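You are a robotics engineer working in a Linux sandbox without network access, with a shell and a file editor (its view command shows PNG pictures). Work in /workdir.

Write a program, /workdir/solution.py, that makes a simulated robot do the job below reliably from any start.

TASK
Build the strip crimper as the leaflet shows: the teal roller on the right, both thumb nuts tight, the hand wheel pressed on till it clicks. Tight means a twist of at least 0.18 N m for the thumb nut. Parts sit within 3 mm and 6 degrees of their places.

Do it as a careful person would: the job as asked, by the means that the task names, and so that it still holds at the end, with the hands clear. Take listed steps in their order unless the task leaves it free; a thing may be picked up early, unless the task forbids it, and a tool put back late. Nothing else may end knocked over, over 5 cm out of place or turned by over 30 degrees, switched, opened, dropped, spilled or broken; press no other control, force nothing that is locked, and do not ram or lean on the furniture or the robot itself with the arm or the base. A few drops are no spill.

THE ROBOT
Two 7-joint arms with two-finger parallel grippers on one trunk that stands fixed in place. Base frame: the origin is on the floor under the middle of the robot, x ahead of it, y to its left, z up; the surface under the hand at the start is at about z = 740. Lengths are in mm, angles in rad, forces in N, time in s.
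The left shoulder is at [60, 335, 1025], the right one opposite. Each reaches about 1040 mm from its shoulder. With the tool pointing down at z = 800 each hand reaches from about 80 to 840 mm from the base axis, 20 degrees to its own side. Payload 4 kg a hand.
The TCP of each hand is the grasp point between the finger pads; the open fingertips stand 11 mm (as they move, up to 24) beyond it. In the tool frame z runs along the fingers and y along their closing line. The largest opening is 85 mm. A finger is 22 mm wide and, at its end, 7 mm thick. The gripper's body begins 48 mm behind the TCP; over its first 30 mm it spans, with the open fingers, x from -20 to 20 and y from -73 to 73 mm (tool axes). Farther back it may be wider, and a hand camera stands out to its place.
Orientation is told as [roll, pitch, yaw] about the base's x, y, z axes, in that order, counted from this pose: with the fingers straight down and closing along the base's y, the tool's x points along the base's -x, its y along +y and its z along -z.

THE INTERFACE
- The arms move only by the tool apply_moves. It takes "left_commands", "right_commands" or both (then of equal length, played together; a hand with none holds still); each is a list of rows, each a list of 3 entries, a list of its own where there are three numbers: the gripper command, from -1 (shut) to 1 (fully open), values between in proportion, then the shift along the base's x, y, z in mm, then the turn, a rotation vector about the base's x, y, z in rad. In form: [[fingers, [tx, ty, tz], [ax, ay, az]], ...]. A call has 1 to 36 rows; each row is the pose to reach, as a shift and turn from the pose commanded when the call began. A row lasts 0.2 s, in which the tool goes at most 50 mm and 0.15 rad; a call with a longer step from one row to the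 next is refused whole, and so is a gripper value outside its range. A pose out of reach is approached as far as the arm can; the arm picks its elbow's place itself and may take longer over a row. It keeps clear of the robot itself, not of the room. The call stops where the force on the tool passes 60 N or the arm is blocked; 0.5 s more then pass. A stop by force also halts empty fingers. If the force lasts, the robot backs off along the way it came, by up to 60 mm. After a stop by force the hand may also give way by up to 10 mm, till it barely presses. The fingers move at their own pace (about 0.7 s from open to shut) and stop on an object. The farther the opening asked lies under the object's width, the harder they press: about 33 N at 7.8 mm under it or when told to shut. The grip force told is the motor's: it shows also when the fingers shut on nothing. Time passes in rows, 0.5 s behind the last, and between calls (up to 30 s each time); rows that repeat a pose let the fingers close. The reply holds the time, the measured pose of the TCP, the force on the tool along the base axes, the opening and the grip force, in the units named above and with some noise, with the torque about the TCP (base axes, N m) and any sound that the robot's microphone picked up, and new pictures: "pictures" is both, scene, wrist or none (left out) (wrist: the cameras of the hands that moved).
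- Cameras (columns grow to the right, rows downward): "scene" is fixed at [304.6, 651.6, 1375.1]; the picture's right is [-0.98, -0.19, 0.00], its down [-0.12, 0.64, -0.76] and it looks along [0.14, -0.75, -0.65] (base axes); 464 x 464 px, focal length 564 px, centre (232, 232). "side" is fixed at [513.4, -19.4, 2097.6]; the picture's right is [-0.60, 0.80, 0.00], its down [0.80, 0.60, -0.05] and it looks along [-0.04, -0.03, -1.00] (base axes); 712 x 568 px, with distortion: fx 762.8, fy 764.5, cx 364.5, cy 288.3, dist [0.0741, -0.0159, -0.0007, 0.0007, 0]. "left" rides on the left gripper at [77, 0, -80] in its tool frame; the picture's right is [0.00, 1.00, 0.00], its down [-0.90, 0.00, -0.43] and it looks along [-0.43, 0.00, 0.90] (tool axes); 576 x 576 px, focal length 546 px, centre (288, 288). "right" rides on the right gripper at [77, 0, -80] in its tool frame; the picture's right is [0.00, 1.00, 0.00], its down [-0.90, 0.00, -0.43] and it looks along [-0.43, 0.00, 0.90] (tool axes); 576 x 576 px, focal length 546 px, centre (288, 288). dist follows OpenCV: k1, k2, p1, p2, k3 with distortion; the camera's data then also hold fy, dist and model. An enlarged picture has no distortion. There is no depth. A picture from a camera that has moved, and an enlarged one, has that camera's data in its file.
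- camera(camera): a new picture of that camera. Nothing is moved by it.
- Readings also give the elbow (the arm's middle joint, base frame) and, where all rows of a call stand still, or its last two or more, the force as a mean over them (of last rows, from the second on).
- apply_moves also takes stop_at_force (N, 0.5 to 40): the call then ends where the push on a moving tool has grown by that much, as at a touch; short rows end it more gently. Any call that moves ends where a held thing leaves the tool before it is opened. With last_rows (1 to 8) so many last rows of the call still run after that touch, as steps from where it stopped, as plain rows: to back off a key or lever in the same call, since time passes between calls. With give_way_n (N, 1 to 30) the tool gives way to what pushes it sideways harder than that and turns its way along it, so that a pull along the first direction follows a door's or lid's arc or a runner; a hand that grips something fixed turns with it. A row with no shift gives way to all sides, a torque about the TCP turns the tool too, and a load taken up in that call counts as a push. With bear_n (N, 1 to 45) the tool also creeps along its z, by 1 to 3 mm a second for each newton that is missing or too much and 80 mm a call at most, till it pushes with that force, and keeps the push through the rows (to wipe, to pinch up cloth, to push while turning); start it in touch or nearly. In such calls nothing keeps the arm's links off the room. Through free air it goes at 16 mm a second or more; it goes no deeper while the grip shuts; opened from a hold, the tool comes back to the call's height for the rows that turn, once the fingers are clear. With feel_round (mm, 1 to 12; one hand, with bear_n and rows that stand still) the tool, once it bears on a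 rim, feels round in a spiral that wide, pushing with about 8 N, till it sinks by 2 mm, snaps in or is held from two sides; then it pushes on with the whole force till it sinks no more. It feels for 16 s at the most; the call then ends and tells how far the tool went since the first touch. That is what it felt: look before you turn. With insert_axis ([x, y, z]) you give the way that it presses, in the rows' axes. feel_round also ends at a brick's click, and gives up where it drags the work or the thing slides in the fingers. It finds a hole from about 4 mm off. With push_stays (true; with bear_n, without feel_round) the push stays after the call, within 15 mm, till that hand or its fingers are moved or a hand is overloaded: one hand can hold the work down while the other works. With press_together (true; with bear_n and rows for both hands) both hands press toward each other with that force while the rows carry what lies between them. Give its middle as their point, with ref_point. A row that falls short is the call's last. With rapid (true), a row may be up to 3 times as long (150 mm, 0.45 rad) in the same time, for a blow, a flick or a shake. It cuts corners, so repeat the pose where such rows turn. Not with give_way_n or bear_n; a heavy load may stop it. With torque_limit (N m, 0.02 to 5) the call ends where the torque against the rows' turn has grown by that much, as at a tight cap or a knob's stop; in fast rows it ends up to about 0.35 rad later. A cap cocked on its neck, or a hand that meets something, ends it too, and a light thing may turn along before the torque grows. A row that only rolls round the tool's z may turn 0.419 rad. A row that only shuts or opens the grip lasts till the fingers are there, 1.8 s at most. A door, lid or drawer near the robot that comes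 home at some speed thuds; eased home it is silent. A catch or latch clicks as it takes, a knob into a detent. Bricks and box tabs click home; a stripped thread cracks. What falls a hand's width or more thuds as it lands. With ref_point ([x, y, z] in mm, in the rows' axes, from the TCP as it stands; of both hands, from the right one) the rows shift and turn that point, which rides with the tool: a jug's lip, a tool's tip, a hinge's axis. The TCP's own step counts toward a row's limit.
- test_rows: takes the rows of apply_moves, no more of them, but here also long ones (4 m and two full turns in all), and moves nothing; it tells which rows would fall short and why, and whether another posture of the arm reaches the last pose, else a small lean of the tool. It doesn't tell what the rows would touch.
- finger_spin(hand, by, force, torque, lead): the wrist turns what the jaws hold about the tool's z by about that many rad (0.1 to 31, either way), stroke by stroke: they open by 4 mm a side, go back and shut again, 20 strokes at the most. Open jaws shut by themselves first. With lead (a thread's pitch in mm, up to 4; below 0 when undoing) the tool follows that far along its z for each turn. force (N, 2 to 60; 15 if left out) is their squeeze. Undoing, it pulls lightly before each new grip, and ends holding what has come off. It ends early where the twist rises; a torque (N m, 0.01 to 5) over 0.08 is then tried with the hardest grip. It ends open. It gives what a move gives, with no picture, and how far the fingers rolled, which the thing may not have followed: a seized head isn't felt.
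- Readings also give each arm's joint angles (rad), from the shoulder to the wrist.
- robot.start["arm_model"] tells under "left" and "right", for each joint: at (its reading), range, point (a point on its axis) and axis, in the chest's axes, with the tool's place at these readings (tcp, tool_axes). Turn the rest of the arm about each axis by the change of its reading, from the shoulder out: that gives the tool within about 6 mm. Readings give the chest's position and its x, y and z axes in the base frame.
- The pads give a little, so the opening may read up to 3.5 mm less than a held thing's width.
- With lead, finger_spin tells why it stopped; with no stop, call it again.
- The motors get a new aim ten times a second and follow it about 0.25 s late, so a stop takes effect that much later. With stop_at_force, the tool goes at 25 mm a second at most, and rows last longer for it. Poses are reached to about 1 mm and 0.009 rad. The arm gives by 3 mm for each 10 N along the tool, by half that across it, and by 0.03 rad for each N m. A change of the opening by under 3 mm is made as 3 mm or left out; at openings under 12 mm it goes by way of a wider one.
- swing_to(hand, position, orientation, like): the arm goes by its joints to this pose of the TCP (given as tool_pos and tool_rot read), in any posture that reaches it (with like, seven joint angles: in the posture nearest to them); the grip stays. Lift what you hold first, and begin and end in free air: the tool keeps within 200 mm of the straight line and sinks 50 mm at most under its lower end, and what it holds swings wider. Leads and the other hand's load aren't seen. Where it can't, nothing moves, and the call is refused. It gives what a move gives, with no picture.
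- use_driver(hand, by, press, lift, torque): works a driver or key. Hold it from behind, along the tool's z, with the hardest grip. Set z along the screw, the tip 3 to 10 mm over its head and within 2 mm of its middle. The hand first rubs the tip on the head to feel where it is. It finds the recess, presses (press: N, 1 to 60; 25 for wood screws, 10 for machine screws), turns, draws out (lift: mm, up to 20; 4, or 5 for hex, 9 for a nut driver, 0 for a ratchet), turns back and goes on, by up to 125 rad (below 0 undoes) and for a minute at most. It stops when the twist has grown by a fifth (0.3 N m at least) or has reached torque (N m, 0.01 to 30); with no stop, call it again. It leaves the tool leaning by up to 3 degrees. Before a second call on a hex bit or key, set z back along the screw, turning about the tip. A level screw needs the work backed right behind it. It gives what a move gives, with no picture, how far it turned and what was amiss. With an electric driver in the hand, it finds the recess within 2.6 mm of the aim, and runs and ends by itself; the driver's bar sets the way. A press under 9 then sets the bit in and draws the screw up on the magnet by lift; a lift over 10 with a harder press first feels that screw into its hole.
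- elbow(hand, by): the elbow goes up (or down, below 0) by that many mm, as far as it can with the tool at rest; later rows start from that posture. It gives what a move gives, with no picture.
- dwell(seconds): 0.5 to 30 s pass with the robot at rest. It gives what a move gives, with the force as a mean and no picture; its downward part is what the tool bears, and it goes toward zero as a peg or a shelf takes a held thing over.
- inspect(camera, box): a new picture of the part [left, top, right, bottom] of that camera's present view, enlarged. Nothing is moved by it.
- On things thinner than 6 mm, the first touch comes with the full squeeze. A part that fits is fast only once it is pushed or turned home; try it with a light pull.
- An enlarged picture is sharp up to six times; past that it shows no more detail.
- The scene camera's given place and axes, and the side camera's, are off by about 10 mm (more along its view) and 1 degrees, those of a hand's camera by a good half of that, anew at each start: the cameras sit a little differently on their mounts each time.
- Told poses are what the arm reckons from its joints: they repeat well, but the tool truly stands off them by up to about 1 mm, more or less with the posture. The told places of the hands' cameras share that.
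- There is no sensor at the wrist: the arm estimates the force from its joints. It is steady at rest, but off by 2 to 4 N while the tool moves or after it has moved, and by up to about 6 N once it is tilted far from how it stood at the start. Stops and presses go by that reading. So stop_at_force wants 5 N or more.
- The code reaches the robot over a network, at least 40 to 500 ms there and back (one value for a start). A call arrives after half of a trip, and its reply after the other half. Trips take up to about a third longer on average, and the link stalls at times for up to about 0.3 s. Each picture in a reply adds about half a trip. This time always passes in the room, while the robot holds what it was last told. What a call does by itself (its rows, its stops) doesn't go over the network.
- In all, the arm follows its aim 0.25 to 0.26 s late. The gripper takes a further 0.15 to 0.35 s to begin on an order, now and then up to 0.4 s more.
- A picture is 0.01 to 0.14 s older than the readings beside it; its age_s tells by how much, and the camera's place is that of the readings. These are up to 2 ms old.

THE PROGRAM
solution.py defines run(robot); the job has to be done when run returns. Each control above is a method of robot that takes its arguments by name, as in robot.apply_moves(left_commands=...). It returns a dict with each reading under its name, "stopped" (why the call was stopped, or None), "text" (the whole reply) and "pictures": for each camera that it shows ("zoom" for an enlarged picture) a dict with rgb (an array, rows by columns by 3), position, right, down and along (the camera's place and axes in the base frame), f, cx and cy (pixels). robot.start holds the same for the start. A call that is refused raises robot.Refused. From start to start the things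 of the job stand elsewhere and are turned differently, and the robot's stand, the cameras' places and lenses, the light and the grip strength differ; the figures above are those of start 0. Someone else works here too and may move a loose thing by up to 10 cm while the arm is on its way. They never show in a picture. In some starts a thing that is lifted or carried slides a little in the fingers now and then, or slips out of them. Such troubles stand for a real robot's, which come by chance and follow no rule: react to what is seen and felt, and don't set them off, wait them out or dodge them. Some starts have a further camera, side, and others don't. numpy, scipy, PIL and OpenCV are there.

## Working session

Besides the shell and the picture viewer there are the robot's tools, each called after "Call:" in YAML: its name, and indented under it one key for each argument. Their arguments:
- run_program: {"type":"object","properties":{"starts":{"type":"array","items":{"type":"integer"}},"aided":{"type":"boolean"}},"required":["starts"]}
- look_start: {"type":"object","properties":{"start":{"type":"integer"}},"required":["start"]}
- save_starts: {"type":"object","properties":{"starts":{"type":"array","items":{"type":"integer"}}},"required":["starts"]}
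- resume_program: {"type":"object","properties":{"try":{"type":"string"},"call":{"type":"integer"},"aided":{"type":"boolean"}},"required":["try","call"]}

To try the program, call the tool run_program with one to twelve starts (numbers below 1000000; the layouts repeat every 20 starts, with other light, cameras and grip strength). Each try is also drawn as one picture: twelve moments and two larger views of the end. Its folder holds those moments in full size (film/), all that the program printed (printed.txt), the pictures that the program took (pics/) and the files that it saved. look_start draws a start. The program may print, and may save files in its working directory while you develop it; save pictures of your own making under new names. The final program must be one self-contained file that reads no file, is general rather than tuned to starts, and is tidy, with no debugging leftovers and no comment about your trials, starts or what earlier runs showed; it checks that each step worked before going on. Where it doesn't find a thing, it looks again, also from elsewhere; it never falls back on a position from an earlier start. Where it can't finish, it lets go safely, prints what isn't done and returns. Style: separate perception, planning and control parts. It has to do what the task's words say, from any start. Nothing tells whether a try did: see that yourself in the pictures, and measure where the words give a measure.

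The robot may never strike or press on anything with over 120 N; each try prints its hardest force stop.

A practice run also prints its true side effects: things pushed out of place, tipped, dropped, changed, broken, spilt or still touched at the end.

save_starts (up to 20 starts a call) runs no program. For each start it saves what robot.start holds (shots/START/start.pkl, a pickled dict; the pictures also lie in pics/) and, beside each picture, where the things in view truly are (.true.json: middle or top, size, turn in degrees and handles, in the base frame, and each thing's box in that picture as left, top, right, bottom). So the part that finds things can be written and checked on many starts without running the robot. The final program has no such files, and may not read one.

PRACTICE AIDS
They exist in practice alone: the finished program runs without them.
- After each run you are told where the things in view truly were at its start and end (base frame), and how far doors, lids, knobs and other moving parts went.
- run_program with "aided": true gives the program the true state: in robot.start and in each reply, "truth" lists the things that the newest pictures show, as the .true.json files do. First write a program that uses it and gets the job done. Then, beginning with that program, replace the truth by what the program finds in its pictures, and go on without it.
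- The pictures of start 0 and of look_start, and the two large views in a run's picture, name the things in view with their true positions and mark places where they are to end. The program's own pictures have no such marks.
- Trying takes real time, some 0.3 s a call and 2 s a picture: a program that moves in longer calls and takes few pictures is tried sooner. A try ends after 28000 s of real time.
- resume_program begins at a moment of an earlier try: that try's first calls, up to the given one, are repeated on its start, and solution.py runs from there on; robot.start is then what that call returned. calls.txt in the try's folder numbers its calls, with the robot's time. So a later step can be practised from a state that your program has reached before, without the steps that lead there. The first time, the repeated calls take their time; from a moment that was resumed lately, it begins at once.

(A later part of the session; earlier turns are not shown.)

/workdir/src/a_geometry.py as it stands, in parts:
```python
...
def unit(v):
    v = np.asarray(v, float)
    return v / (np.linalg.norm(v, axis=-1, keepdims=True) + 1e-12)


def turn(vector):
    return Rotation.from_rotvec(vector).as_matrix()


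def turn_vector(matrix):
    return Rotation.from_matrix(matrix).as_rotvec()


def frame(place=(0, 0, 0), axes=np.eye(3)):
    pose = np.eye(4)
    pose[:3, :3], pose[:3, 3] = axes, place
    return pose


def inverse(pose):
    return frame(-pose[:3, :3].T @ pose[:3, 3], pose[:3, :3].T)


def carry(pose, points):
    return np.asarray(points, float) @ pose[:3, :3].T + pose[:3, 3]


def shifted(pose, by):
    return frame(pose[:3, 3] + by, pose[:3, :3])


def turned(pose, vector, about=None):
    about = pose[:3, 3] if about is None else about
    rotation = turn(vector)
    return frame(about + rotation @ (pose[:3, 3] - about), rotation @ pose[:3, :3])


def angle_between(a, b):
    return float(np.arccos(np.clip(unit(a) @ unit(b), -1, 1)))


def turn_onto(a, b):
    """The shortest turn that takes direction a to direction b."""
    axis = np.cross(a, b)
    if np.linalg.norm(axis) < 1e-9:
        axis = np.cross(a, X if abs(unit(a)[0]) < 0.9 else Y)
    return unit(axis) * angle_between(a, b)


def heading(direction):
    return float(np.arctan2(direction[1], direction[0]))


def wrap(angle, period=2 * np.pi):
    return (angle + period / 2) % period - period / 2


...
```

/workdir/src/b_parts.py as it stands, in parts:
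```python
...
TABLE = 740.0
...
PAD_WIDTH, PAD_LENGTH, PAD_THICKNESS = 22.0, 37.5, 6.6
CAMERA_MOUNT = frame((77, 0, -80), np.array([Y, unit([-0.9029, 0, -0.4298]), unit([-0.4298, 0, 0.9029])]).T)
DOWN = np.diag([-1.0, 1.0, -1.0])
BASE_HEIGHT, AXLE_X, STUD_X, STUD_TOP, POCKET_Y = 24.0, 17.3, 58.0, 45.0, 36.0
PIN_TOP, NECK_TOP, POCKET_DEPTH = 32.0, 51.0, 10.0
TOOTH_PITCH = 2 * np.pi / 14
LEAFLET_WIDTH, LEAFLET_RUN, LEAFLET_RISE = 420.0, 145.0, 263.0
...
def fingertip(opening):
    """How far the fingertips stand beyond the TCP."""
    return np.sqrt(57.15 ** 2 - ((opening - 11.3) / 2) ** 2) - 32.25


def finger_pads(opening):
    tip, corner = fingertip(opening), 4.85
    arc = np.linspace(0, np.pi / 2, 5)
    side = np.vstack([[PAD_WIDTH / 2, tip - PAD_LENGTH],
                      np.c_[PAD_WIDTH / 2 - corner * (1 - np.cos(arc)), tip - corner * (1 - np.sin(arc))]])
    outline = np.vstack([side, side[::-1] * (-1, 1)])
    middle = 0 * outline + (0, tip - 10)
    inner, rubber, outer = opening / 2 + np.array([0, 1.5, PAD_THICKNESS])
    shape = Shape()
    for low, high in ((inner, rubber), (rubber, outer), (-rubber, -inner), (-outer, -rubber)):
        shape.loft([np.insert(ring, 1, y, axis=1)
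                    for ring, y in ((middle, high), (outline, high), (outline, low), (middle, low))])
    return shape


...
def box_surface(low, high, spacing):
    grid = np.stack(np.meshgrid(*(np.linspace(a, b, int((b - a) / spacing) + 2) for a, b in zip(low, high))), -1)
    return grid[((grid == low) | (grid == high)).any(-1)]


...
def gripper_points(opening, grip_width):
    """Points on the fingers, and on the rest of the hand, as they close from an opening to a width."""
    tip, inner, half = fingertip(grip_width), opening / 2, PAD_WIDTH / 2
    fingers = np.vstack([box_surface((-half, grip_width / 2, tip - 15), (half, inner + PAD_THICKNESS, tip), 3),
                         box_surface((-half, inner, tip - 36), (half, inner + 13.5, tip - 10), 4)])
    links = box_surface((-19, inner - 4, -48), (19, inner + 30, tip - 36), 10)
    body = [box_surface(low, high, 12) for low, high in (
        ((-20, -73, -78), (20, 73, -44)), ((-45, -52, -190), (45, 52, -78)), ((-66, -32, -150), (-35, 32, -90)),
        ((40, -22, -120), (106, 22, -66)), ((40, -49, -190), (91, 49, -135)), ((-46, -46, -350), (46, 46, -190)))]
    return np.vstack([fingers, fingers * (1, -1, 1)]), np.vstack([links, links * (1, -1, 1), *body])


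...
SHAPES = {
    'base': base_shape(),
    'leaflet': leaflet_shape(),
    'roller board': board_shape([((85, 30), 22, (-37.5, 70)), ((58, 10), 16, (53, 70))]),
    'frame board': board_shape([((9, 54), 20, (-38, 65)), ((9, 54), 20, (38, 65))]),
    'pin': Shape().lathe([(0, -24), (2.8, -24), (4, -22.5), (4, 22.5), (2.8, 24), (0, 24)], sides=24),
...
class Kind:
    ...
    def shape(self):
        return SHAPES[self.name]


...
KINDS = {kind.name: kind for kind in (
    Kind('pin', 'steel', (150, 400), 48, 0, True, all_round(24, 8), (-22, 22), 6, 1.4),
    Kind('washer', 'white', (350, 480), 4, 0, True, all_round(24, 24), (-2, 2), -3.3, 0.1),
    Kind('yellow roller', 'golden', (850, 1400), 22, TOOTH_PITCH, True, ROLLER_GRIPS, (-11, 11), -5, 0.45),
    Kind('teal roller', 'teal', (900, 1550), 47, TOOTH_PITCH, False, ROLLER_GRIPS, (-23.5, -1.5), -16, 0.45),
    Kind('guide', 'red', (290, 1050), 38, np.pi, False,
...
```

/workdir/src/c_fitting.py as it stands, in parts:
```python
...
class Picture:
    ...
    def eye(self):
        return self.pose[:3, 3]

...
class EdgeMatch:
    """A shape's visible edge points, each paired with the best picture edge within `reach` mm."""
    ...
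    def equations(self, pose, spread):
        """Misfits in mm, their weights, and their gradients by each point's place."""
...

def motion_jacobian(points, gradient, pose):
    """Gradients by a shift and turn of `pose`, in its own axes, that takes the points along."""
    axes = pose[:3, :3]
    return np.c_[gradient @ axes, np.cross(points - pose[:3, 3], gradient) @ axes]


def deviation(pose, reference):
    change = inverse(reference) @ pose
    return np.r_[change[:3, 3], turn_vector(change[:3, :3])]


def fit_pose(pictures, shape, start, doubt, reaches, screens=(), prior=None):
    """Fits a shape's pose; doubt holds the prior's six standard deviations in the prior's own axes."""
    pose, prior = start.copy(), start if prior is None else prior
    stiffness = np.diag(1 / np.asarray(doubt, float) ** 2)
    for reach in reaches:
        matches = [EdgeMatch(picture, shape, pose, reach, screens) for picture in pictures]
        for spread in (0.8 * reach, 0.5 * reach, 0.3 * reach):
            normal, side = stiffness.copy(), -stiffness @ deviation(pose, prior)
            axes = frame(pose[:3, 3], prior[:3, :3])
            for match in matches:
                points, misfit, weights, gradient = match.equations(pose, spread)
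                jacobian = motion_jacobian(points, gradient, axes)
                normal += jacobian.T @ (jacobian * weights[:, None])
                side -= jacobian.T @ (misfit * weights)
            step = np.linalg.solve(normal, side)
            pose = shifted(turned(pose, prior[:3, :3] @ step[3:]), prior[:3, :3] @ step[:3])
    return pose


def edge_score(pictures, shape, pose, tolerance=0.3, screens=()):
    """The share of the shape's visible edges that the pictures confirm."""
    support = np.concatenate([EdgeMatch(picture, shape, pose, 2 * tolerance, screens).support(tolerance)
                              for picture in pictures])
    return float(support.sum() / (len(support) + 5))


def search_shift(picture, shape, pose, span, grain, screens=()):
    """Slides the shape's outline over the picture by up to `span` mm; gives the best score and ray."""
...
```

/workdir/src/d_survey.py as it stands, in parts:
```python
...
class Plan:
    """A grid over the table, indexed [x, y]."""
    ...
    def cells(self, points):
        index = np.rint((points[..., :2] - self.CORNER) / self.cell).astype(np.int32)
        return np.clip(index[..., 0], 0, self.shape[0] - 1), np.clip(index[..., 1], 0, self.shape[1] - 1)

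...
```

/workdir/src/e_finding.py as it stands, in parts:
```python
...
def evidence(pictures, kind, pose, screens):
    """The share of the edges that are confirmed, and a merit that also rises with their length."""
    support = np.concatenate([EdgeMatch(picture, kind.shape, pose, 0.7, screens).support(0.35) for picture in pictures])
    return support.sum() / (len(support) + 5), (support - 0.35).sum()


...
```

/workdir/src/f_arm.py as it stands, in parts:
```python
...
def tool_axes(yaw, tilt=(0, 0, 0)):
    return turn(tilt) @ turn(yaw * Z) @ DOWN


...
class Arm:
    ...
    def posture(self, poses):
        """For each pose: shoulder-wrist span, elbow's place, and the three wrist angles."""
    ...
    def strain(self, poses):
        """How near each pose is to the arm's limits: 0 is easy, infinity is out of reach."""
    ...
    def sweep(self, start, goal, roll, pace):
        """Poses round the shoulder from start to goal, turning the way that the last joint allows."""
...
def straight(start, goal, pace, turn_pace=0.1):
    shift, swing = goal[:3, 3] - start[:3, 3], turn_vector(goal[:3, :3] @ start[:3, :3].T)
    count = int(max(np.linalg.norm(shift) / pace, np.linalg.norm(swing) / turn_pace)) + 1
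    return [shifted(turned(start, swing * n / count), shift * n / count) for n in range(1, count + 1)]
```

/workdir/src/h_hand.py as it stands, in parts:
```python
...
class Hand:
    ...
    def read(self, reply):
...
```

View /workdir/dev/m.png

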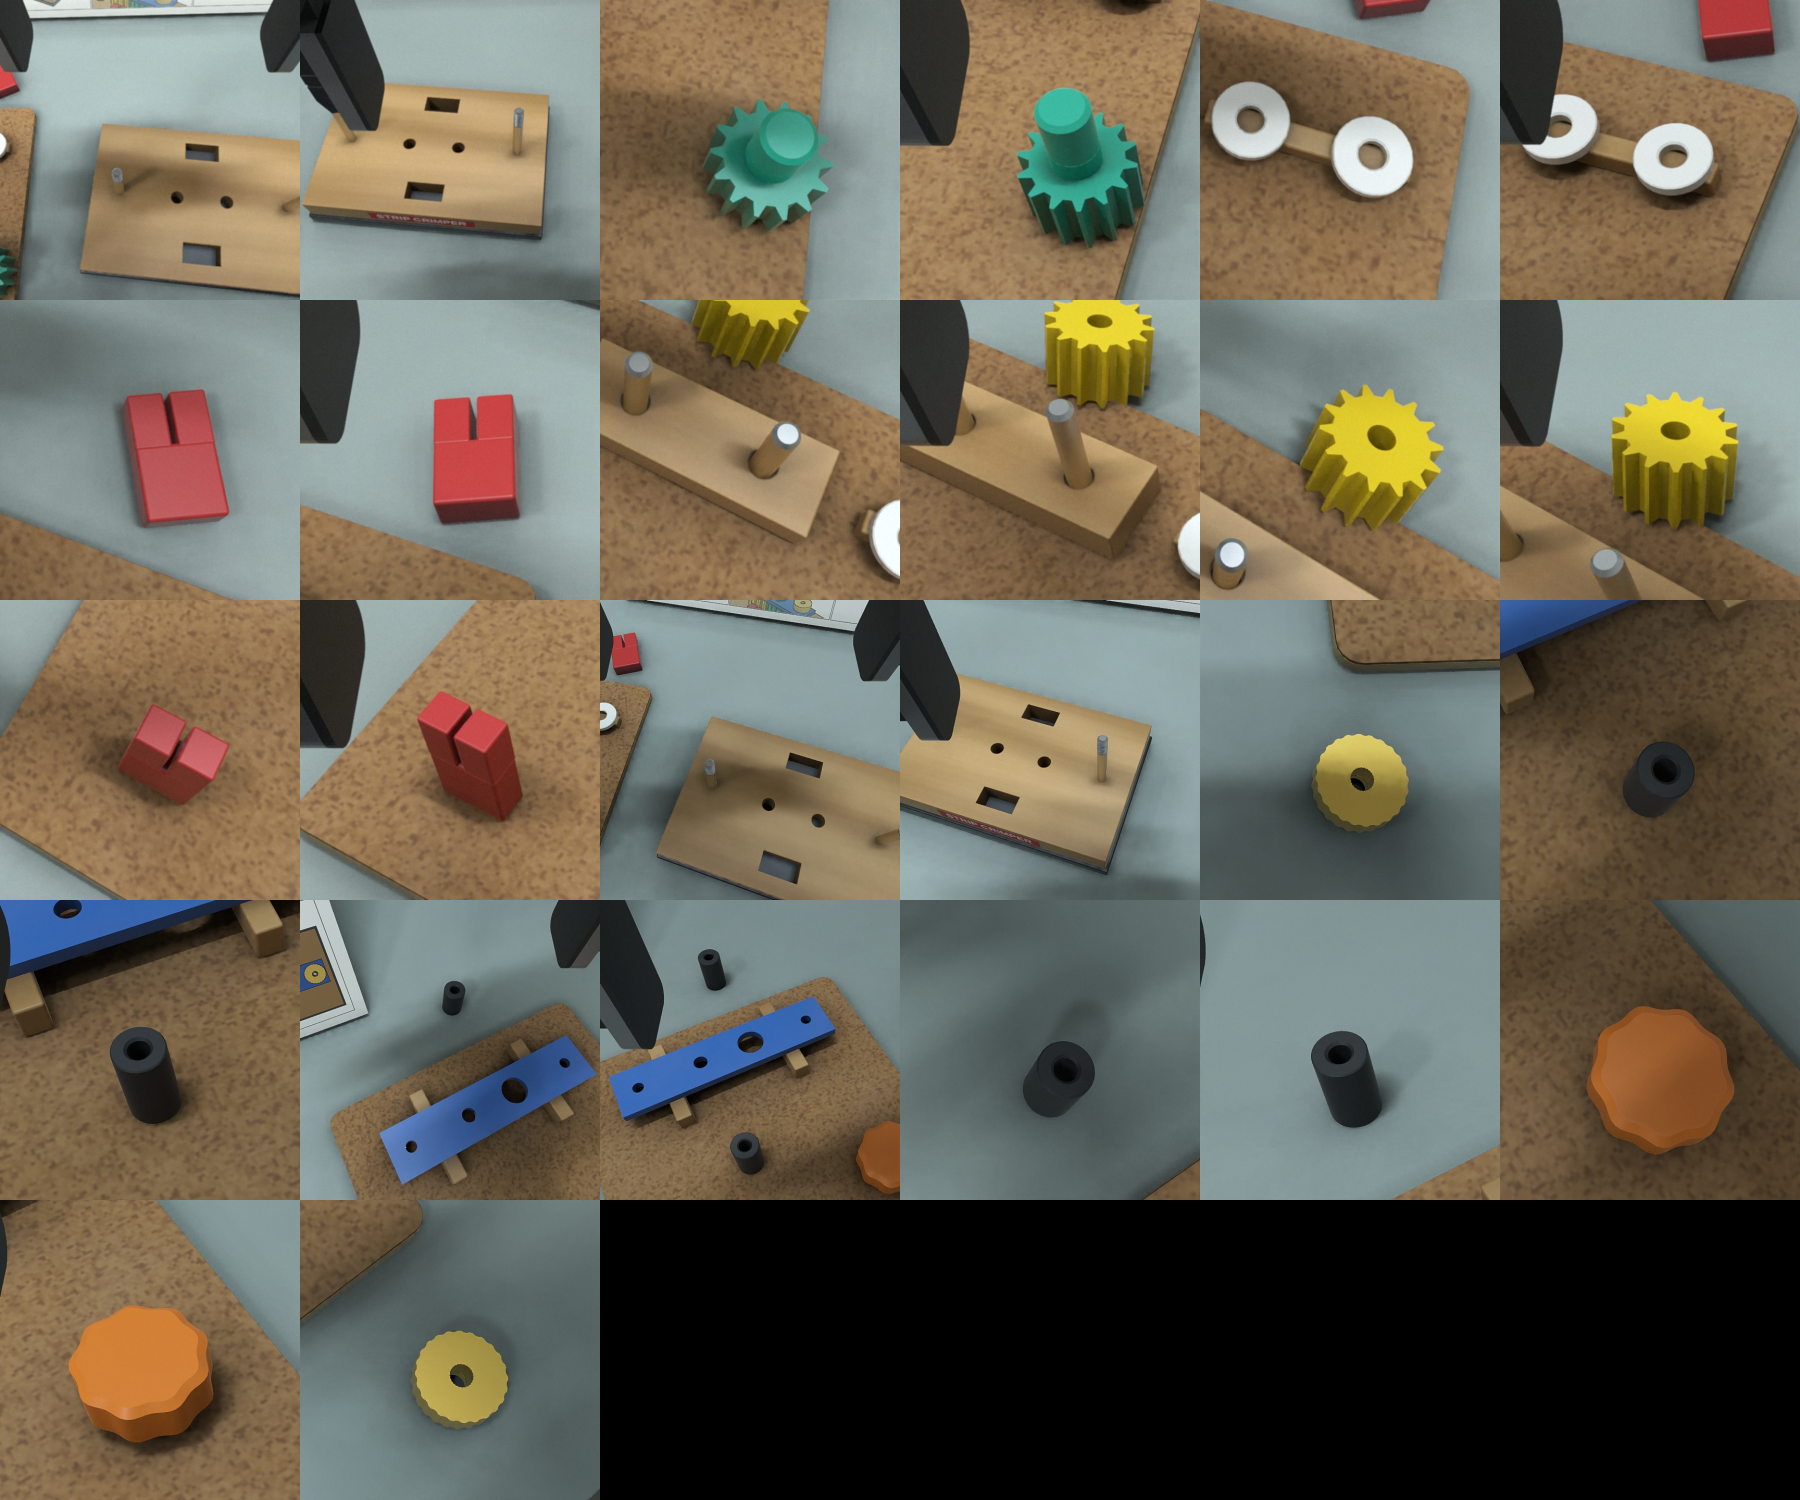

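```bash
cd /workdir && python - <<'E'
import re
p='src/c_fitting.py'; s=open(p).read()
a=s.index('def motion_jacobian'); b=s.index('def edge_score')
s=s[:a]+'''def deviation(pose, reference):
    """The shift and the turn, in base axes, from the reference to the pose."""
    return np.array([(pose - reference)[:3, 3], turn_vector(pose[:3, :3] @ reference[:3, :3].T)])


def fit_pose(pictures, shape, start, doubt, reaches, screens=(), axes=None):
    """Fits a shape's pose; doubt holds the start's six standard deviations, in its own or the given axes."""
    pose, axes = start, start[:3, :3] if axes is None else axes
    stiffness = np.diag(1 / np.asarray(doubt, float) ** 2)
    for reach in reaches:
        matches = [EdgeMatch(picture, shape, pose, reach, screens) for picture in pictures]
        for spread in (0.8 * reach, 0.5 * reach, 0.3 * reach):
            normal, side = stiffness.copy(), -stiffness @ (deviation(pose, start) @ axes).ravel()
            for match in matches:
                points, misfit, weights, gradient = match.equations(pose, spread)
                jacobian = np.c_[gradient @ axes, np.cross(points - pose[:3, 3], gradient) @ axes]
                normal += jacobian.T @ (jacobian * weights[:, None])
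                side -= jacobian.T @ (misfit * weights)
            step = np.linalg.solve(normal, side)
            pose = shifted(turned(pose, axes @ step[3:]), axes @ step[:3])
    return pose


'''+s[b:]
open(p,'w').write(s)

p='src/b_parts.py'; s=open(p).read()
s=s.replace("PIN_TOP, NECK_TOP, POCKET_DEPTH = 32.0, 51.0, 10.0","PIN_TOP, NECK_TOP, POCKET_DEPTH = 30.0, 51.0, 18.0")
a=s.index('def finger_pads'); b=s.index('    middle = 0 * outline + (0, tip - 10)')
s=s[:a]+'''def pad_outline(tip):
    corner, arc = 4.85, np.linspace(0, np.pi / 2, 5)
    side = np.vstack([[PAD_WIDTH / 2, tip - PAD_LENGTH],
                      np.c_[PAD_WIDTH / 2 - corner * (1 - np.cos(arc)), tip - corner * (1 - np.sin(arc))]])
    return np.vstack([side, side[::-1] * (-1, 1)])


def finger_pads(opening):
    tip = fingertip(opening)
    outline = pad_outline(tip)
'''+s[b:]
s=s.replace('''    fingers = np.vstack([box_surface((-half, grip_width / 2, tip - 15), (half, inner + PAD_THICKNESS, tip), 3),
                         box_surface((-half, inner, tip - 36), (half, inner + 13.5, tip - 10), 4)])
''','''    ends = np.vstack([pad_outline(tip), [(x, tip) for x in (-3, 0, 3)]])
    fingers = np.vstack([*(np.insert(ends, 1, y, axis=1) for y in np.linspace(grip_width / 2, inner + PAD_THICKNESS, 6)),
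                         box_surface((-half, inner, tip - 36), (half, inner + 13.5, tip - 10), 4)])
''')
open(p,'w').write(s)

p='src/e_finding.py'; s=open(p).read()
s+='''

def settled(kind, pose):
    """The pose stood exactly on end or on its side if it is nearly so; a round part gets a level y axis."""
    tilt, hinge = angle_between(Z, pose[:3, 2]), unit(turn_onto(Z, pose[:3, 2]))
    if abs(wrap(tilt, np.pi / 2)) < 0.12:
        pose = turned(pose, -wrap(tilt, np.pi / 2) * hinge)
    if abs(wrap(tilt, np.pi)) < 0.12:
        return pose
    spin = heading(hinge @ pose[:3, :3]) - np.pi / 2
    if kind.period:
        spin = wrap(spin, np.pi / 2) if kind.period >= np.pi and abs(wrap(spin, np.pi / 2)) < 0.12 else 0
    return turned(pose, spin * pose[:3, 2])


def confirm_part(pictures, kind, pose, screens):
    """Fits a part where it was last seen; gives the share of its edges confirmed, and its pose."""
    pose = fit_pose(pictures, kind.shape, pose, [2.5, 2.5, 1, 0.01, 0.01, 0.1], [3, 2, 1.2, 0.7, 0.4], screens, np.eye(3))
    return evidence(pictures, kind, pose, screens)[0], pose


def measure_held(picture, kind, expected):
    """The pose in the tool frame of a part between the fingers, where it may have slid or swung."""
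    tool, axes = picture.tool, picture.tool[:3, :3]
    start = tool @ expected
    pose = fit_pose([picture], kind.shape, start, [1, 0.4, 1, 0.005, 0.02, 0.02], [2, 1.2, 0.7, 0.4, 0.3], axes=axes)
    share, merit = evidence([picture], kind, pose, ())
    tries = []
    for swing in np.arange(-6, 7) * 0.08:
        for farther in (-7, 0, 7):
            guess = shifted(turned(start, swing * axes[:, 1]), farther * unit(start[:3, 3] - picture.eye))
            score, ray = search_shift(picture, kind.shape, guess, 14, 0.5)
            guess[:3, 3] = picture.eye + unit(ray) * np.linalg.norm(guess[:3, 3] - picture.eye)
            tries.append((score, guess))
    for _, guess in sorted(tries, key=lambda entry: -entry[0])[:4]:
        guess = fit_pose([picture], kind.shape, guess, [4, 1, 4, 0.02, 0.1, 0.05], [2, 1.2, 0.7, 0.4, 0.3], axes=axes)
        other_share, other_merit = evidence([picture], kind, guess, ())
        if other_merit > merit + 0.1 * abs(merit) + 4:
            share, merit, pose = other_share, other_merit, guess
    return share, inverse(tool) @ pose


def measure_base(pictures, pose, screens, reaches=(4, 2.5, 1.5, 0.8, 0.5)):
    """Fits the base where it was last seen; gives the share of its edges confirmed, and its pose."""
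    pose = fit_pose(pictures, SHAPES['base'], pose, [3, 3, 1.5, 0.004, 0.004, 0.03], reaches, screens)
    return edge_score(pictures, SHAPES['base'], pose, 0.5, screens), pose


def measure_built(pictures, kind, home, screens):
    """Fits a part at its place in the crimper, free to stand too high or turned; gives share and pose."""
    spins = np.arange(3) * kind.period / 3 if kind.period < np.pi else [0]
    fits = []
    for spin in np.unique(spins):
        for rise in (0, 4):
            start = shifted(turned(home, spin * Z), rise * Z)
            pose = fit_pose(pictures, kind.shape, start, [0.3, 0.3, 4, 0.02, 0.02, 0.1], [2, 1.2, 0.7, 0.4], screens)
            fits.append((*evidence(pictures, kind, pose, screens), pose))
    share, _, pose = max(fits, key=lambda fit: fit[1])
    return share, pose
'''
open(p,'w').write(s)
E
cat > src/g_planning.py <<'E'
# =============================================================================
# Planning: the world as last seen, grips, viewpoints and routes
# =============================================================================

SAFE_HEIGHT = TABLE + BASE_HEIGHT + NECK_TOP + 14
STEEPEST_TILT = 1.02


@dataclass(eq=False)
class Thing:
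    name: str
    pose: np.ndarray

    @property
    def kind(self):
        return KINDS[self.name]

    @property
    def place(self):
        return self.pose[:3, 3]

    @property
    def triangles(self):
        return carry(self.pose, SHAPES[self.name].triangles)


class World:
    """What stands where. The poses of built-in parts are kept in the frame of the base."""

    def __init__(self):
        self.fixtures, self.loose, self.built = {}, [], {}
        self.bare_table = None

    @property
    def base(self):
        return self.fixtures['base']

    def parts(self):
        return [*self.loose, *(Thing(part.name, self.base @ part.pose) for part in self.built.values())]

    def things(self, without=None):
        fixtures = [Thing(name, pose) for name, pose in self.fixtures.items()]
        return [thing for thing in fixtures + self.parts() if thing is not without]

    def screens(self, spot, reach, without=None):
        """The triangles of the things that may hide something within that reach of the spot."""
        found = [thing.triangles for thing in self.things(without)]
        return [triangles for triangles in found
                if (np.maximum(triangles.min((0, 1)) - spot, spot - triangles.max((0, 1)))[:2] < reach).all()]


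class Relief:
    """The height of everything on the table, also widened by several margins."""

    PLAN, WALL = Plan(1), 2000

    def __init__(self, world, without=None):
        heights = np.full(self.PLAN.shape, TABLE, np.float32)
        triangles = [thing.triangles for thing in world.things(without) if thing.name != 'leaflet']
        triangles = np.vstack([np.zeros((0, 3, 3)), *triangles])
        tops, corners = triangles[..., 2].max(1), np.rint(16 * (triangles[..., :2] - self.PLAN.CORNER)).astype(np.int32)
        for index in tops.argsort():
            cv2.fillConvexPoly(heights, corners[index, :, ::-1].copy(), max(float(tops[index]), TABLE), shift=4)
        if 'leaflet' in world.fixtures:
            spots = self.PLAN.spots(TABLE)
            across, behind, _ = carry(inverse(world.fixtures['leaflet']), spots).transpose(2, 0, 1)
            sheet = TABLE + behind * LEAFLET_RISE / LEAFLET_RUN
            heights = np.where(abs(across) < LEAFLET_WIDTH / 2 + 5, np.maximum(heights, sheet), heights).astype(np.float32)
            heights[(behind > LEAFLET_RUN + 10) | (spots[..., 1] < world.bare_table[:, 1].min())] = self.WALL
        self.layers = {0: heights}

    def gaps(self, points, margin):
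        """How high the points stand above whatever lies within that margin of them."""
        if margin not in self.layers:
            brush = cv2.getStructuringElement(cv2.MORPH_ELLIPSE if margin < 9 else cv2.MORPH_RECT, (2 * margin + 1,) * 2)
            self.layers[margin] = cv2.dilate(self.layers[0], brush)
        return points[..., 2] - self.layers[margin][self.PLAN.cells(points)]

    def crowding(self, tool, opening, width):
        """The cost of how near the hand comes to things there; infinite if it would touch."""
        fingers, body = (carry(tool, points) for points in gripper_points(opening, width))
        if self.gaps(fingers, 1).min() < 0.25 or self.gaps(body, 4).min() < 3:
            return np.inf
        return (2.0 * (self.gaps(fingers, 4).min() < 0.25) + 0.7 * (self.gaps(fingers, 8).min() < 0.25)
                + 2.0 * (self.gaps(body, 10).min() < 8))

    def resting(self, part):
        """The part's pose at the height where it rests on what is under it, if that is near its measured one."""
        gap = self.gaps(carry(part.pose, part.kind.shape.points), 0).min()
        return shifted(part.pose, -gap * Z) if abs(gap) < 2.5 else part.pose


@dataclass
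class Grip:
    pose: np.ndarray  # of the tool, in the part's frame
    width: float
    opening: float
    cost: float


def grip_styles(kind):
    """Ways to hold a kind: lean, the point held on its axis, how far the fingertips pass it, a cost."""
    styles = [(0, kind.tip + back, 0, 0.5 * back) for back in (0, 1.8, 4.5) if kind.tip + back < kind.band[1] - 3]
    span, middle = kind.band[1] - kind.band[0], np.mean(kind.band)
    for lean in np.outer((0.15, 0.3, 0.45, 0.6, 0.79, 0.96, 1.2, 1.57, 1.95, 2.18, 2.36, 2.55, 2.9), (-1, 1)).ravel():
        for hold in middle + span * np.array([0, -0.25, 0.25]):
            for dip in (-1, 0.5, 2, 4, 8):
                line = np.linspace(*kind.band, 40) - hold
                depth, aside = line * np.cos(lean) + dip, abs(line * np.sin(lean))
                length = span * np.mean((depth > 0.5) & (aside < 10.5) & (aside - depth < 7.6))
                if length > min(0.7 * span, 7):
                    styles.append((lean, hold, dip, 3 + abs(lean) + 3 * max(0, 1 - length / min(span, 18))))
    return styles


@cache
def grip_table(kind):
    """Arrays of all grips on a kind: poses, widths, leans and costs."""
    rows = []
    for lean, hold, dip, style_cost in grip_styles(kind):
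        axes = turn(lean * Y) @ DOWN
        for yaw, width, cost in kind.grips:
            pose = frame(hold * Z + (dip - fingertip(width)) * axes[:, 2], axes)
            rows.append((turned(pose, yaw * Z, np.zeros(3)), width, abs(lean), style_cost + cost))
    return [np.array(column) for column in zip(*rows)]


def effort(arm, tools):
    """The cost of the arm's posture at each tool pose."""
    tilt = np.arccos(np.clip(-tools[:, 2, 2], -1, 1))
    costs = np.full(len(tools), np.inf)
    upright = tilt < STEEPEST_TILT
    if upright.any():
        costs[upright] = (3 * np.maximum(arm.strain(tools[upright]), arm.strain(tools[upright] + frame(60 * Z, 0) - frame(axes=0)))
                          + 0.25 * abs(arm.posture(tools[upright])[4]) + 2 * tilt[upright] ** 2)
    return costs


def best_target(arm, relief, grip, targets, bound=np.inf):
    """Of (cost, pose) targets for a part held so, the cheapest that the hand can let go at, with its cost."""
    tools = np.array([pose for _, pose in targets]) @ grip.pose
    costs = effort(arm, tools) + [cost for cost, _ in targets]
    best = bound, None
    for index in costs.argsort()[:40]:
        if costs[index] >= best[0]:
            break
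        cost = costs[index] + relief.crowding(tools[index], grip.width + 7, grip.width)
        if cost < best[0]:
            best = cost, targets[index][1]
    return best


def best_grip(arm, relief, part, targets, greatest_lean=np.pi):
    """The cheapest grip that can both take the part and set it at one of the targets, or None."""
    kind, pose = part.kind, relief.resting(part)
    poses, widths, leans, costs = grip_table(kind)
    if kind.reversible:
        poses = np.vstack([poses, frame(axes=turn(np.pi * X)) @ poses])
        widths, leans, costs = np.tile([widths, leans, costs], 2)
    tools = pose @ poses
    slant = abs(tools[:, 2, 1])
    costs = np.where((leans <= greatest_lean) & (slant < 0.45), costs + effort(arm, tools) + 10 * slant, np.inf)
    best = None
    for index in costs.argsort()[:1500]:
        bound = best.cost if best else np.inf
        if costs[index] >= bound:
            break
        tool, width = tools[index], widths[index]
        room, opening = min((extra + max(relief.crowding(shifted(tool, -back * tool[:3, 2]), width + spare, width)
                                         for back in (0, 20)), width + spare) for spare, extra in ((13, 0), (7, 1)))
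        if costs[index] + room < bound:
            grip = Grip(poses[index], width, opening, costs[index] + room)
            cost, target = best_target(arm, relief, upended(kind, grip), targets, bound - grip.cost)
            if target is not None:
                best = Grip(grip.pose, width, opening, grip.cost + cost)
    return best


def upended(kind, grip):
    """The same grip, told from the end that the tool comes from if the part is alike at both ends."""
    if kind.reversible and grip.pose[2, 2] > 0:
        return Grip(frame(axes=turn(np.pi * X)) @ grip.pose, grip.width, grip.opening, grip.cost)
    return grip


def seat_targets(world, seat):
    """The poses in which a part may be let go at its seat."""
    kind, phase = seat.kind, 0.0
    if kind.name == 'teal roller':
        phase = TOOTH_PITCH / 2 - heading(world.built['yellow roller'].pose[:, 0])
    period = kind.period or np.pi / 12
    return [(0, shifted(world.base @ seat.pose(spin), seat.slack * Z))
            for spin in phase + period * np.arange(round(2 * np.pi / period))]


def table_targets(world, relief, kind, near, axes):
    """Poses at free spots of the table, for a part with that orientation but any heading."""
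    spots = np.c_[world.bare_table, np.full(len(world.bare_table), TABLE)]
    room = 30 + 10 * int(abs(kind.shape.points[:, :2]).max() / 10)
    inland = (spots[:, 0] > spots[:, 0].min() + 50 + room) & (abs(spots[:, 1]) < 400)
    spots, chosen = spots[inland & (relief.gaps(spots, room) > -1)], []
    for spot in spots[np.linalg.norm(spots - near, axis=1).argsort()]:
        if len(chosen) < 8 and all(np.linalg.norm(spot - other) > 70 for other in chosen):
            chosen.append(spot)
    rise = -(kind.shape.points @ axes[2]).min()
    return [(np.linalg.norm(spot - near) / 100, frame(spot + rise * Z, turn(yaw * Z) @ axes))
            for spot in chosen for yaw in np.arange(16) * np.pi / 8]


@cache
def view_table():
    """Tool poses that show the origin from close by, with the ray to it and a cost."""
    rows = []
    for tilt in (0 * X, 0.3 * X, -0.3 * X, 0.3 * Y, -0.3 * Y):
        for yaw in np.arange(16) * np.pi / 8:
            axes = tool_axes(yaw, tilt)
            for ahead, aside in ((0.25, -0.2), (0.25, 0.2), (0.7, -0.25), (0.7, 0.25)):
                ray = axes @ unit([-ahead, aside, 1])
                rows.append((frame(-255 * ray - axes @ CAMERA_MOUNT[:3, 3], axes), ray, 3 * np.linalg.norm(tilt)))
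    return [np.array(column) for column in zip(*rows)]


def viewpoint(arm, relief, spot, now, slant, earlier):
    """A tool pose for a look at the spot, about `slant` off the vertical and unlike the earlier rays."""
    poses, rays, costs = view_table()
    poses = frame(spot) @ poses
    swing = np.arccos(np.clip(poses[:, :3, 0] @ now[:3, 0], -1, 1))
    costs = costs + effort(arm, poses) + 0.6 * swing + 5 * abs(np.arccos(-rays[:, 2]) - slant)
    costs += 3 * (relief.gaps(spot + 10 * Z - np.arange(25, 200, 5)[:, None, None] * rays, 4).min(0) < 0)
    for ray in earlier:
        costs += 6 * (rays @ ray > np.cos(0.45))
    for index in costs.argsort():
        points = carry(poses[index], np.vstack(gripper_points(85, 85)))
        if np.isfinite(costs[index]) and points[:, 2].min() > SAFE_HEIGHT and relief.gaps(points, 15).min() > 10:
            return poses[index], rays[index]
    return None, None


def lifted(tool, points):
    """The tool pose raised so far that these points of it pass over everything that is built."""
    return shifted(tool, max(0, SAFE_HEIGHT - carry(tool, points)[:, 2].min()) * Z)


def route(arm, relief, start, roll, goal, points, pace):
    """Poses from start to goal, both at a safe height; drawn back toward the shoulder where need be."""
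    ways = []
    for back in (0, 60, 130):
        ends = [shifted(pose, back * unit((arm.shoulder - pose[:3, 3]) * (1, 1, 0))
                        * (np.hypot(*(pose[:3, 3] - arm.shoulder)[:2]) > 300 + back)) for pose in (start, goal)]
        way = list(arm.sweep(*ends, roll, pace))
        if back:
            way = [*straight(start, ends[0], pace), *way, *straight(ends[1], goal, pace)]
        way = [lifted(pose, points) for pose in way]
        ways.append((min(5, min(relief.gaps(carry(pose, points), 4).min() for pose in way)), way))
        if ways[-1][0] == 5:
            break
    return max(ways, key=lambda entry: entry[0])[1]
E
grep -n "text\|stopped" runs/008_start0/printed.txt | head -5; head -c 1500 runs/008_start0/calls.txt; ls runs/00[2-8]*/printed.txt | xargs wc -c
```

```text
30:['stopped', 'text', 'taken', 'pictures']
1 2.4 s apply_moves
2 3.7 s apply_moves
3 5.6 s apply_moves
4 7.1 s elbow
5 7.4 s camera
6 9.9 s apply_moves
7 10.2 s camera
8 12.6 s apply_moves
9 12.9 s camera
10 15.0 s apply_moves
11 15.3 s camera
12 17.8 s apply_moves
13 18.1 s camera
14 20.2 s apply_moves
15 20.5 s camera
16 22.8 s apply_moves
17 23.1 s camera
18 25.2 s apply_moves
19 25.7 s inspect
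20 28.1 s apply_moves
21 30.0 s apply_moves
22 31.9 s apply_moves
23 34.1 s elbow
24 35.5 s apply_moves
25 35.8 s camera
26 38.0 s apply_moves
27 38.3 s camera
28 40.6 s apply_moves
29 41.0 s camera
30 43.2 s apply_moves
31 43.5 s camera
32 45.9 s apply_moves
33 46.2 s camera
34 48.4 s apply_moves
35 48.6 s camera
36 50.8 s apply_moves
37 51.1 s camera
38 53.4 s apply_moves
39 53.7 s inspect
40 55.9 s apply_moves
41 56.2 s camera
 4227 runs/002_start0/printed.txt
 1959 runs/003_start0/printed.txt
  834 runs/004_start0/printed.txt
    0 runs/005_start0/printed.txt
 3877 runs/006_start0/printed.txt
 2579 runs/007_start0/printed.txt
 2648 runs/008_start0/printed.txt
 2649 runs/008_start6/printed.txt
18773 total
```

```bash
cd /workdir && cat runs/008_start0/printed.txt | cut -c1-420 | tail -22; head -c 1500 runs/002_start0/printed.txt; grep -h -i "row" runs/00[67]*/printed.txt | cut -c1-400 | head
```

```text
0
right_finger_force: 0.0
right_joint angles: [-0.946, -0.003, -0.726, 1.819, -0.003, 1.323, 2.663]
right_elbow: [51.0, -329.1, 1445.9]
left joints allow a turn about the tool's z of: [0.349, -5.585]
chest position: [-0.1, -0.1, 1024.9]
chest axes: [[1.0, 0.0, 0.0], [0.0, 1.0, 0.0], [0.0, 0.0, 1.0]]
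right [ 380.  -50. 1090.] [ 0.37  0.48 -0.4   1.17 -0.02  1.75  2.39] [ 0.17  1.77 -2.52] 0.24 [ 242.  -266.1 1398.8] [-0.2  0.2 -0.1]
right [ 500.  -50. 1090.] [ 0.4   0.54 -0.33  1.02  0.16  1.61  2.47] [ 0.    1.6  -2.57] 0.22 [ 259.1 -252.  1387. ] [-0.5 -0.7  0. ]
right [ 500. -230. 1090.] [ 0.04  0.35 -0.27  1.31  0.09  1.5   2.6 ] [ 0.    1.5  -2.66] 0.13 [ 202.  -330.2 1420.9] [-0.6 -0.4  0.4]
right [ 380. -230. 1090.] [ 0.05  0.28 -0.26  1.44 -0.02  1.72  2.59] [ 0.07  1.72 -2.64] 0.1 [ 176.  -330.2 1428.9] [-0.3 -0.9 -0.1]
right [ 380. -390. 1090.] [-0.21  0.25 -0.09  1.47  0.06  1.72  2.62] [-0.04  1.72 -2.62] 0.03 [ 161.  -357.  1432.2] [-0.5 -0.6  0. ]
right [ 500. -390. 1090.] [-0.22  0.32 -0.11  1.33  0.03  1.49  2.65] [ 0.    1.49 -2.66] 0.05 [ 188.2 -362.8 1424. ] [-0.6 -0.4  0.1]
right [ 350. -390. 1060.] [-0.3  -0.02 -0.09  1.83 -0.    1.33  2.65] [ 0.    1.33 -2.63] -0.01 [  48.9 -332.  1444.9] [-0.6 -0.6  0.4]

right_finger_force: 0.0
right_joint angles: [-0.297, -0.019, -0.087, 1.834, -0.002, 1.326, 2.653]
right_elbow: [50.1, -332.7, 1444.9]
right joints allow a turn about the tool's z of: [5.585, -0.349]
chest position: [-0.1, -0.1, 1024.9]
chest axes: [[1.0, 0.0, 0.0], [0.0, 1.0, 0.0], [0.0, 0.0, 1.0]]
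['stopped', 'text', 'taken', 'pictures']
[{'name': 'crimper base', 'centre': [446.0, 4.0, 775.0], 'size': [160.0, 110.0, 69.0], 'yaw': -102.0, 'tilt': 0, 'foot_top_z': [740.0, 809.0]}, {'name': 'axle pin', 'centre': [515.0, 289.0, 772.0], 'size': [8.0, 8.0, 48.0], 'yaw': -94.0, 'tilt': 0, 'foot_top_z': [748.0, 796.0]}, {'name': 'thick washer', 'centre': [508.0, 195.0, 758.0], 'size': [24.0, 24.0, 4.0], 'yaw': -94.0, 'tilt': 0, 'foot_top_z': [756.0, 760.0]}, {'name': 'spacer', 'centre': [599.0, -300.0, 753.0], 'size': [16.0, 16.0, 27.0], 'yaw': 151.0, 'tilt': 0, 'foot_top_z': [740.0, 767.0]}, {'name': 'slotted strip guide', 'centre': [375.0, 289.0, 767.0], 'size': [24.0, 12.0, 38.0], 'yaw': -94.0, 'tilt': 0, 'foot_top_z': [748.0, 786.0]}, {'name': 'axle pin', 'centre': [512.0, 244.0, 772.0], 'size': [8.0, 8.0, 48.0], 'yaw': -94.0, 'tilt': 0, 'foot_top_z': [748.0, 796.0]}, {'name': 'thick washer', 'centre': [506.0, 157.0, 758.0], 'size': [24.0, 24.0, 4.0], 'yaw': -94.0, 'tilt': 0, 'foot_top_z': [756.0, 760.0]}, {'name': 'spacer', 'centre': [445.0, -265.0, 761.0], 'size': [16.0, 16.0, 27.0], 'yaw': -90.0, 'tilt': 0, 'foot_top_z': [748.0, 775.0]}, {'name': 'slotted strip guide', 'centre': [580.0, 161.0, 746.0], 'size': [24.0, 12.0, 38.0], 'yaw': -69.0, 'tilt': 90, 'foot_top_z': [740.0, 752.0]}, {'name': 'short fluted roller', 'centre': [565.0, 265.0, 756.0], 'size': [37.0, 36.0, 22.0], 'yaw': -71.0, 'tilt': 18, 'foot_top_z': [738.0, 774.0]}, {'name': 'necked fluted roller', 'centre': [414.0, 154.0, 771.0], 'size': [37.0stopped in row 17 (right hand): the force on the tool changed by as much as was asked; the commanded pose now lies on the row's line, as far along as the tool got
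stopped in row 21 (right hand): the force on the tool changed by as much as was asked; the commanded pose now lies on the row's line, as far along as the tool got
SHORT right [ 450 -115  770] [450.0, -100.5, 788.8] [0.022, 0.771, -1.532] stopped in row 2 (right hand): the arm was blocked (upper arm on something outside); the commanded pose is now the measured one ['t: 57.0', "right joints allow a turn about the tool's z of: [5.76, -2.618]", 'the right upper arm leant on something, up to 74 N', 'hardest press of base, trunk or arm so far: 68 N', 'stops so fa
stopped in row 28 (right hand): the force on the tool changed by as much as was asked; the commanded pose now lies on the row's line, as far along as the tool got
SHORT right [ 450 -115  830] [449.7, -109.9, 819.5] [0.022, 0.771, -1.53] stopped in row 3 (right hand): the arm was blocked (upper arm on something outside); the commanded pose is now the measured one ['t: 68.3', "right joints allow a turn about the tool's z of: [5.76, -2.618]", 'the right upper arm leant on something, up to 24 N', 'hardest press of base, trunk or arm so far: 68 N', 'stops so far
stopped in row 9 (right hand): the force on the tool changed by as much as was asked; the commanded pose now lies on the row's line, as far along as the tool got
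every row is in reach
    print(robot.test_rows(right_commands=rows)['text'])
right hand out of reach, approached as far as the arm can: row 1
```

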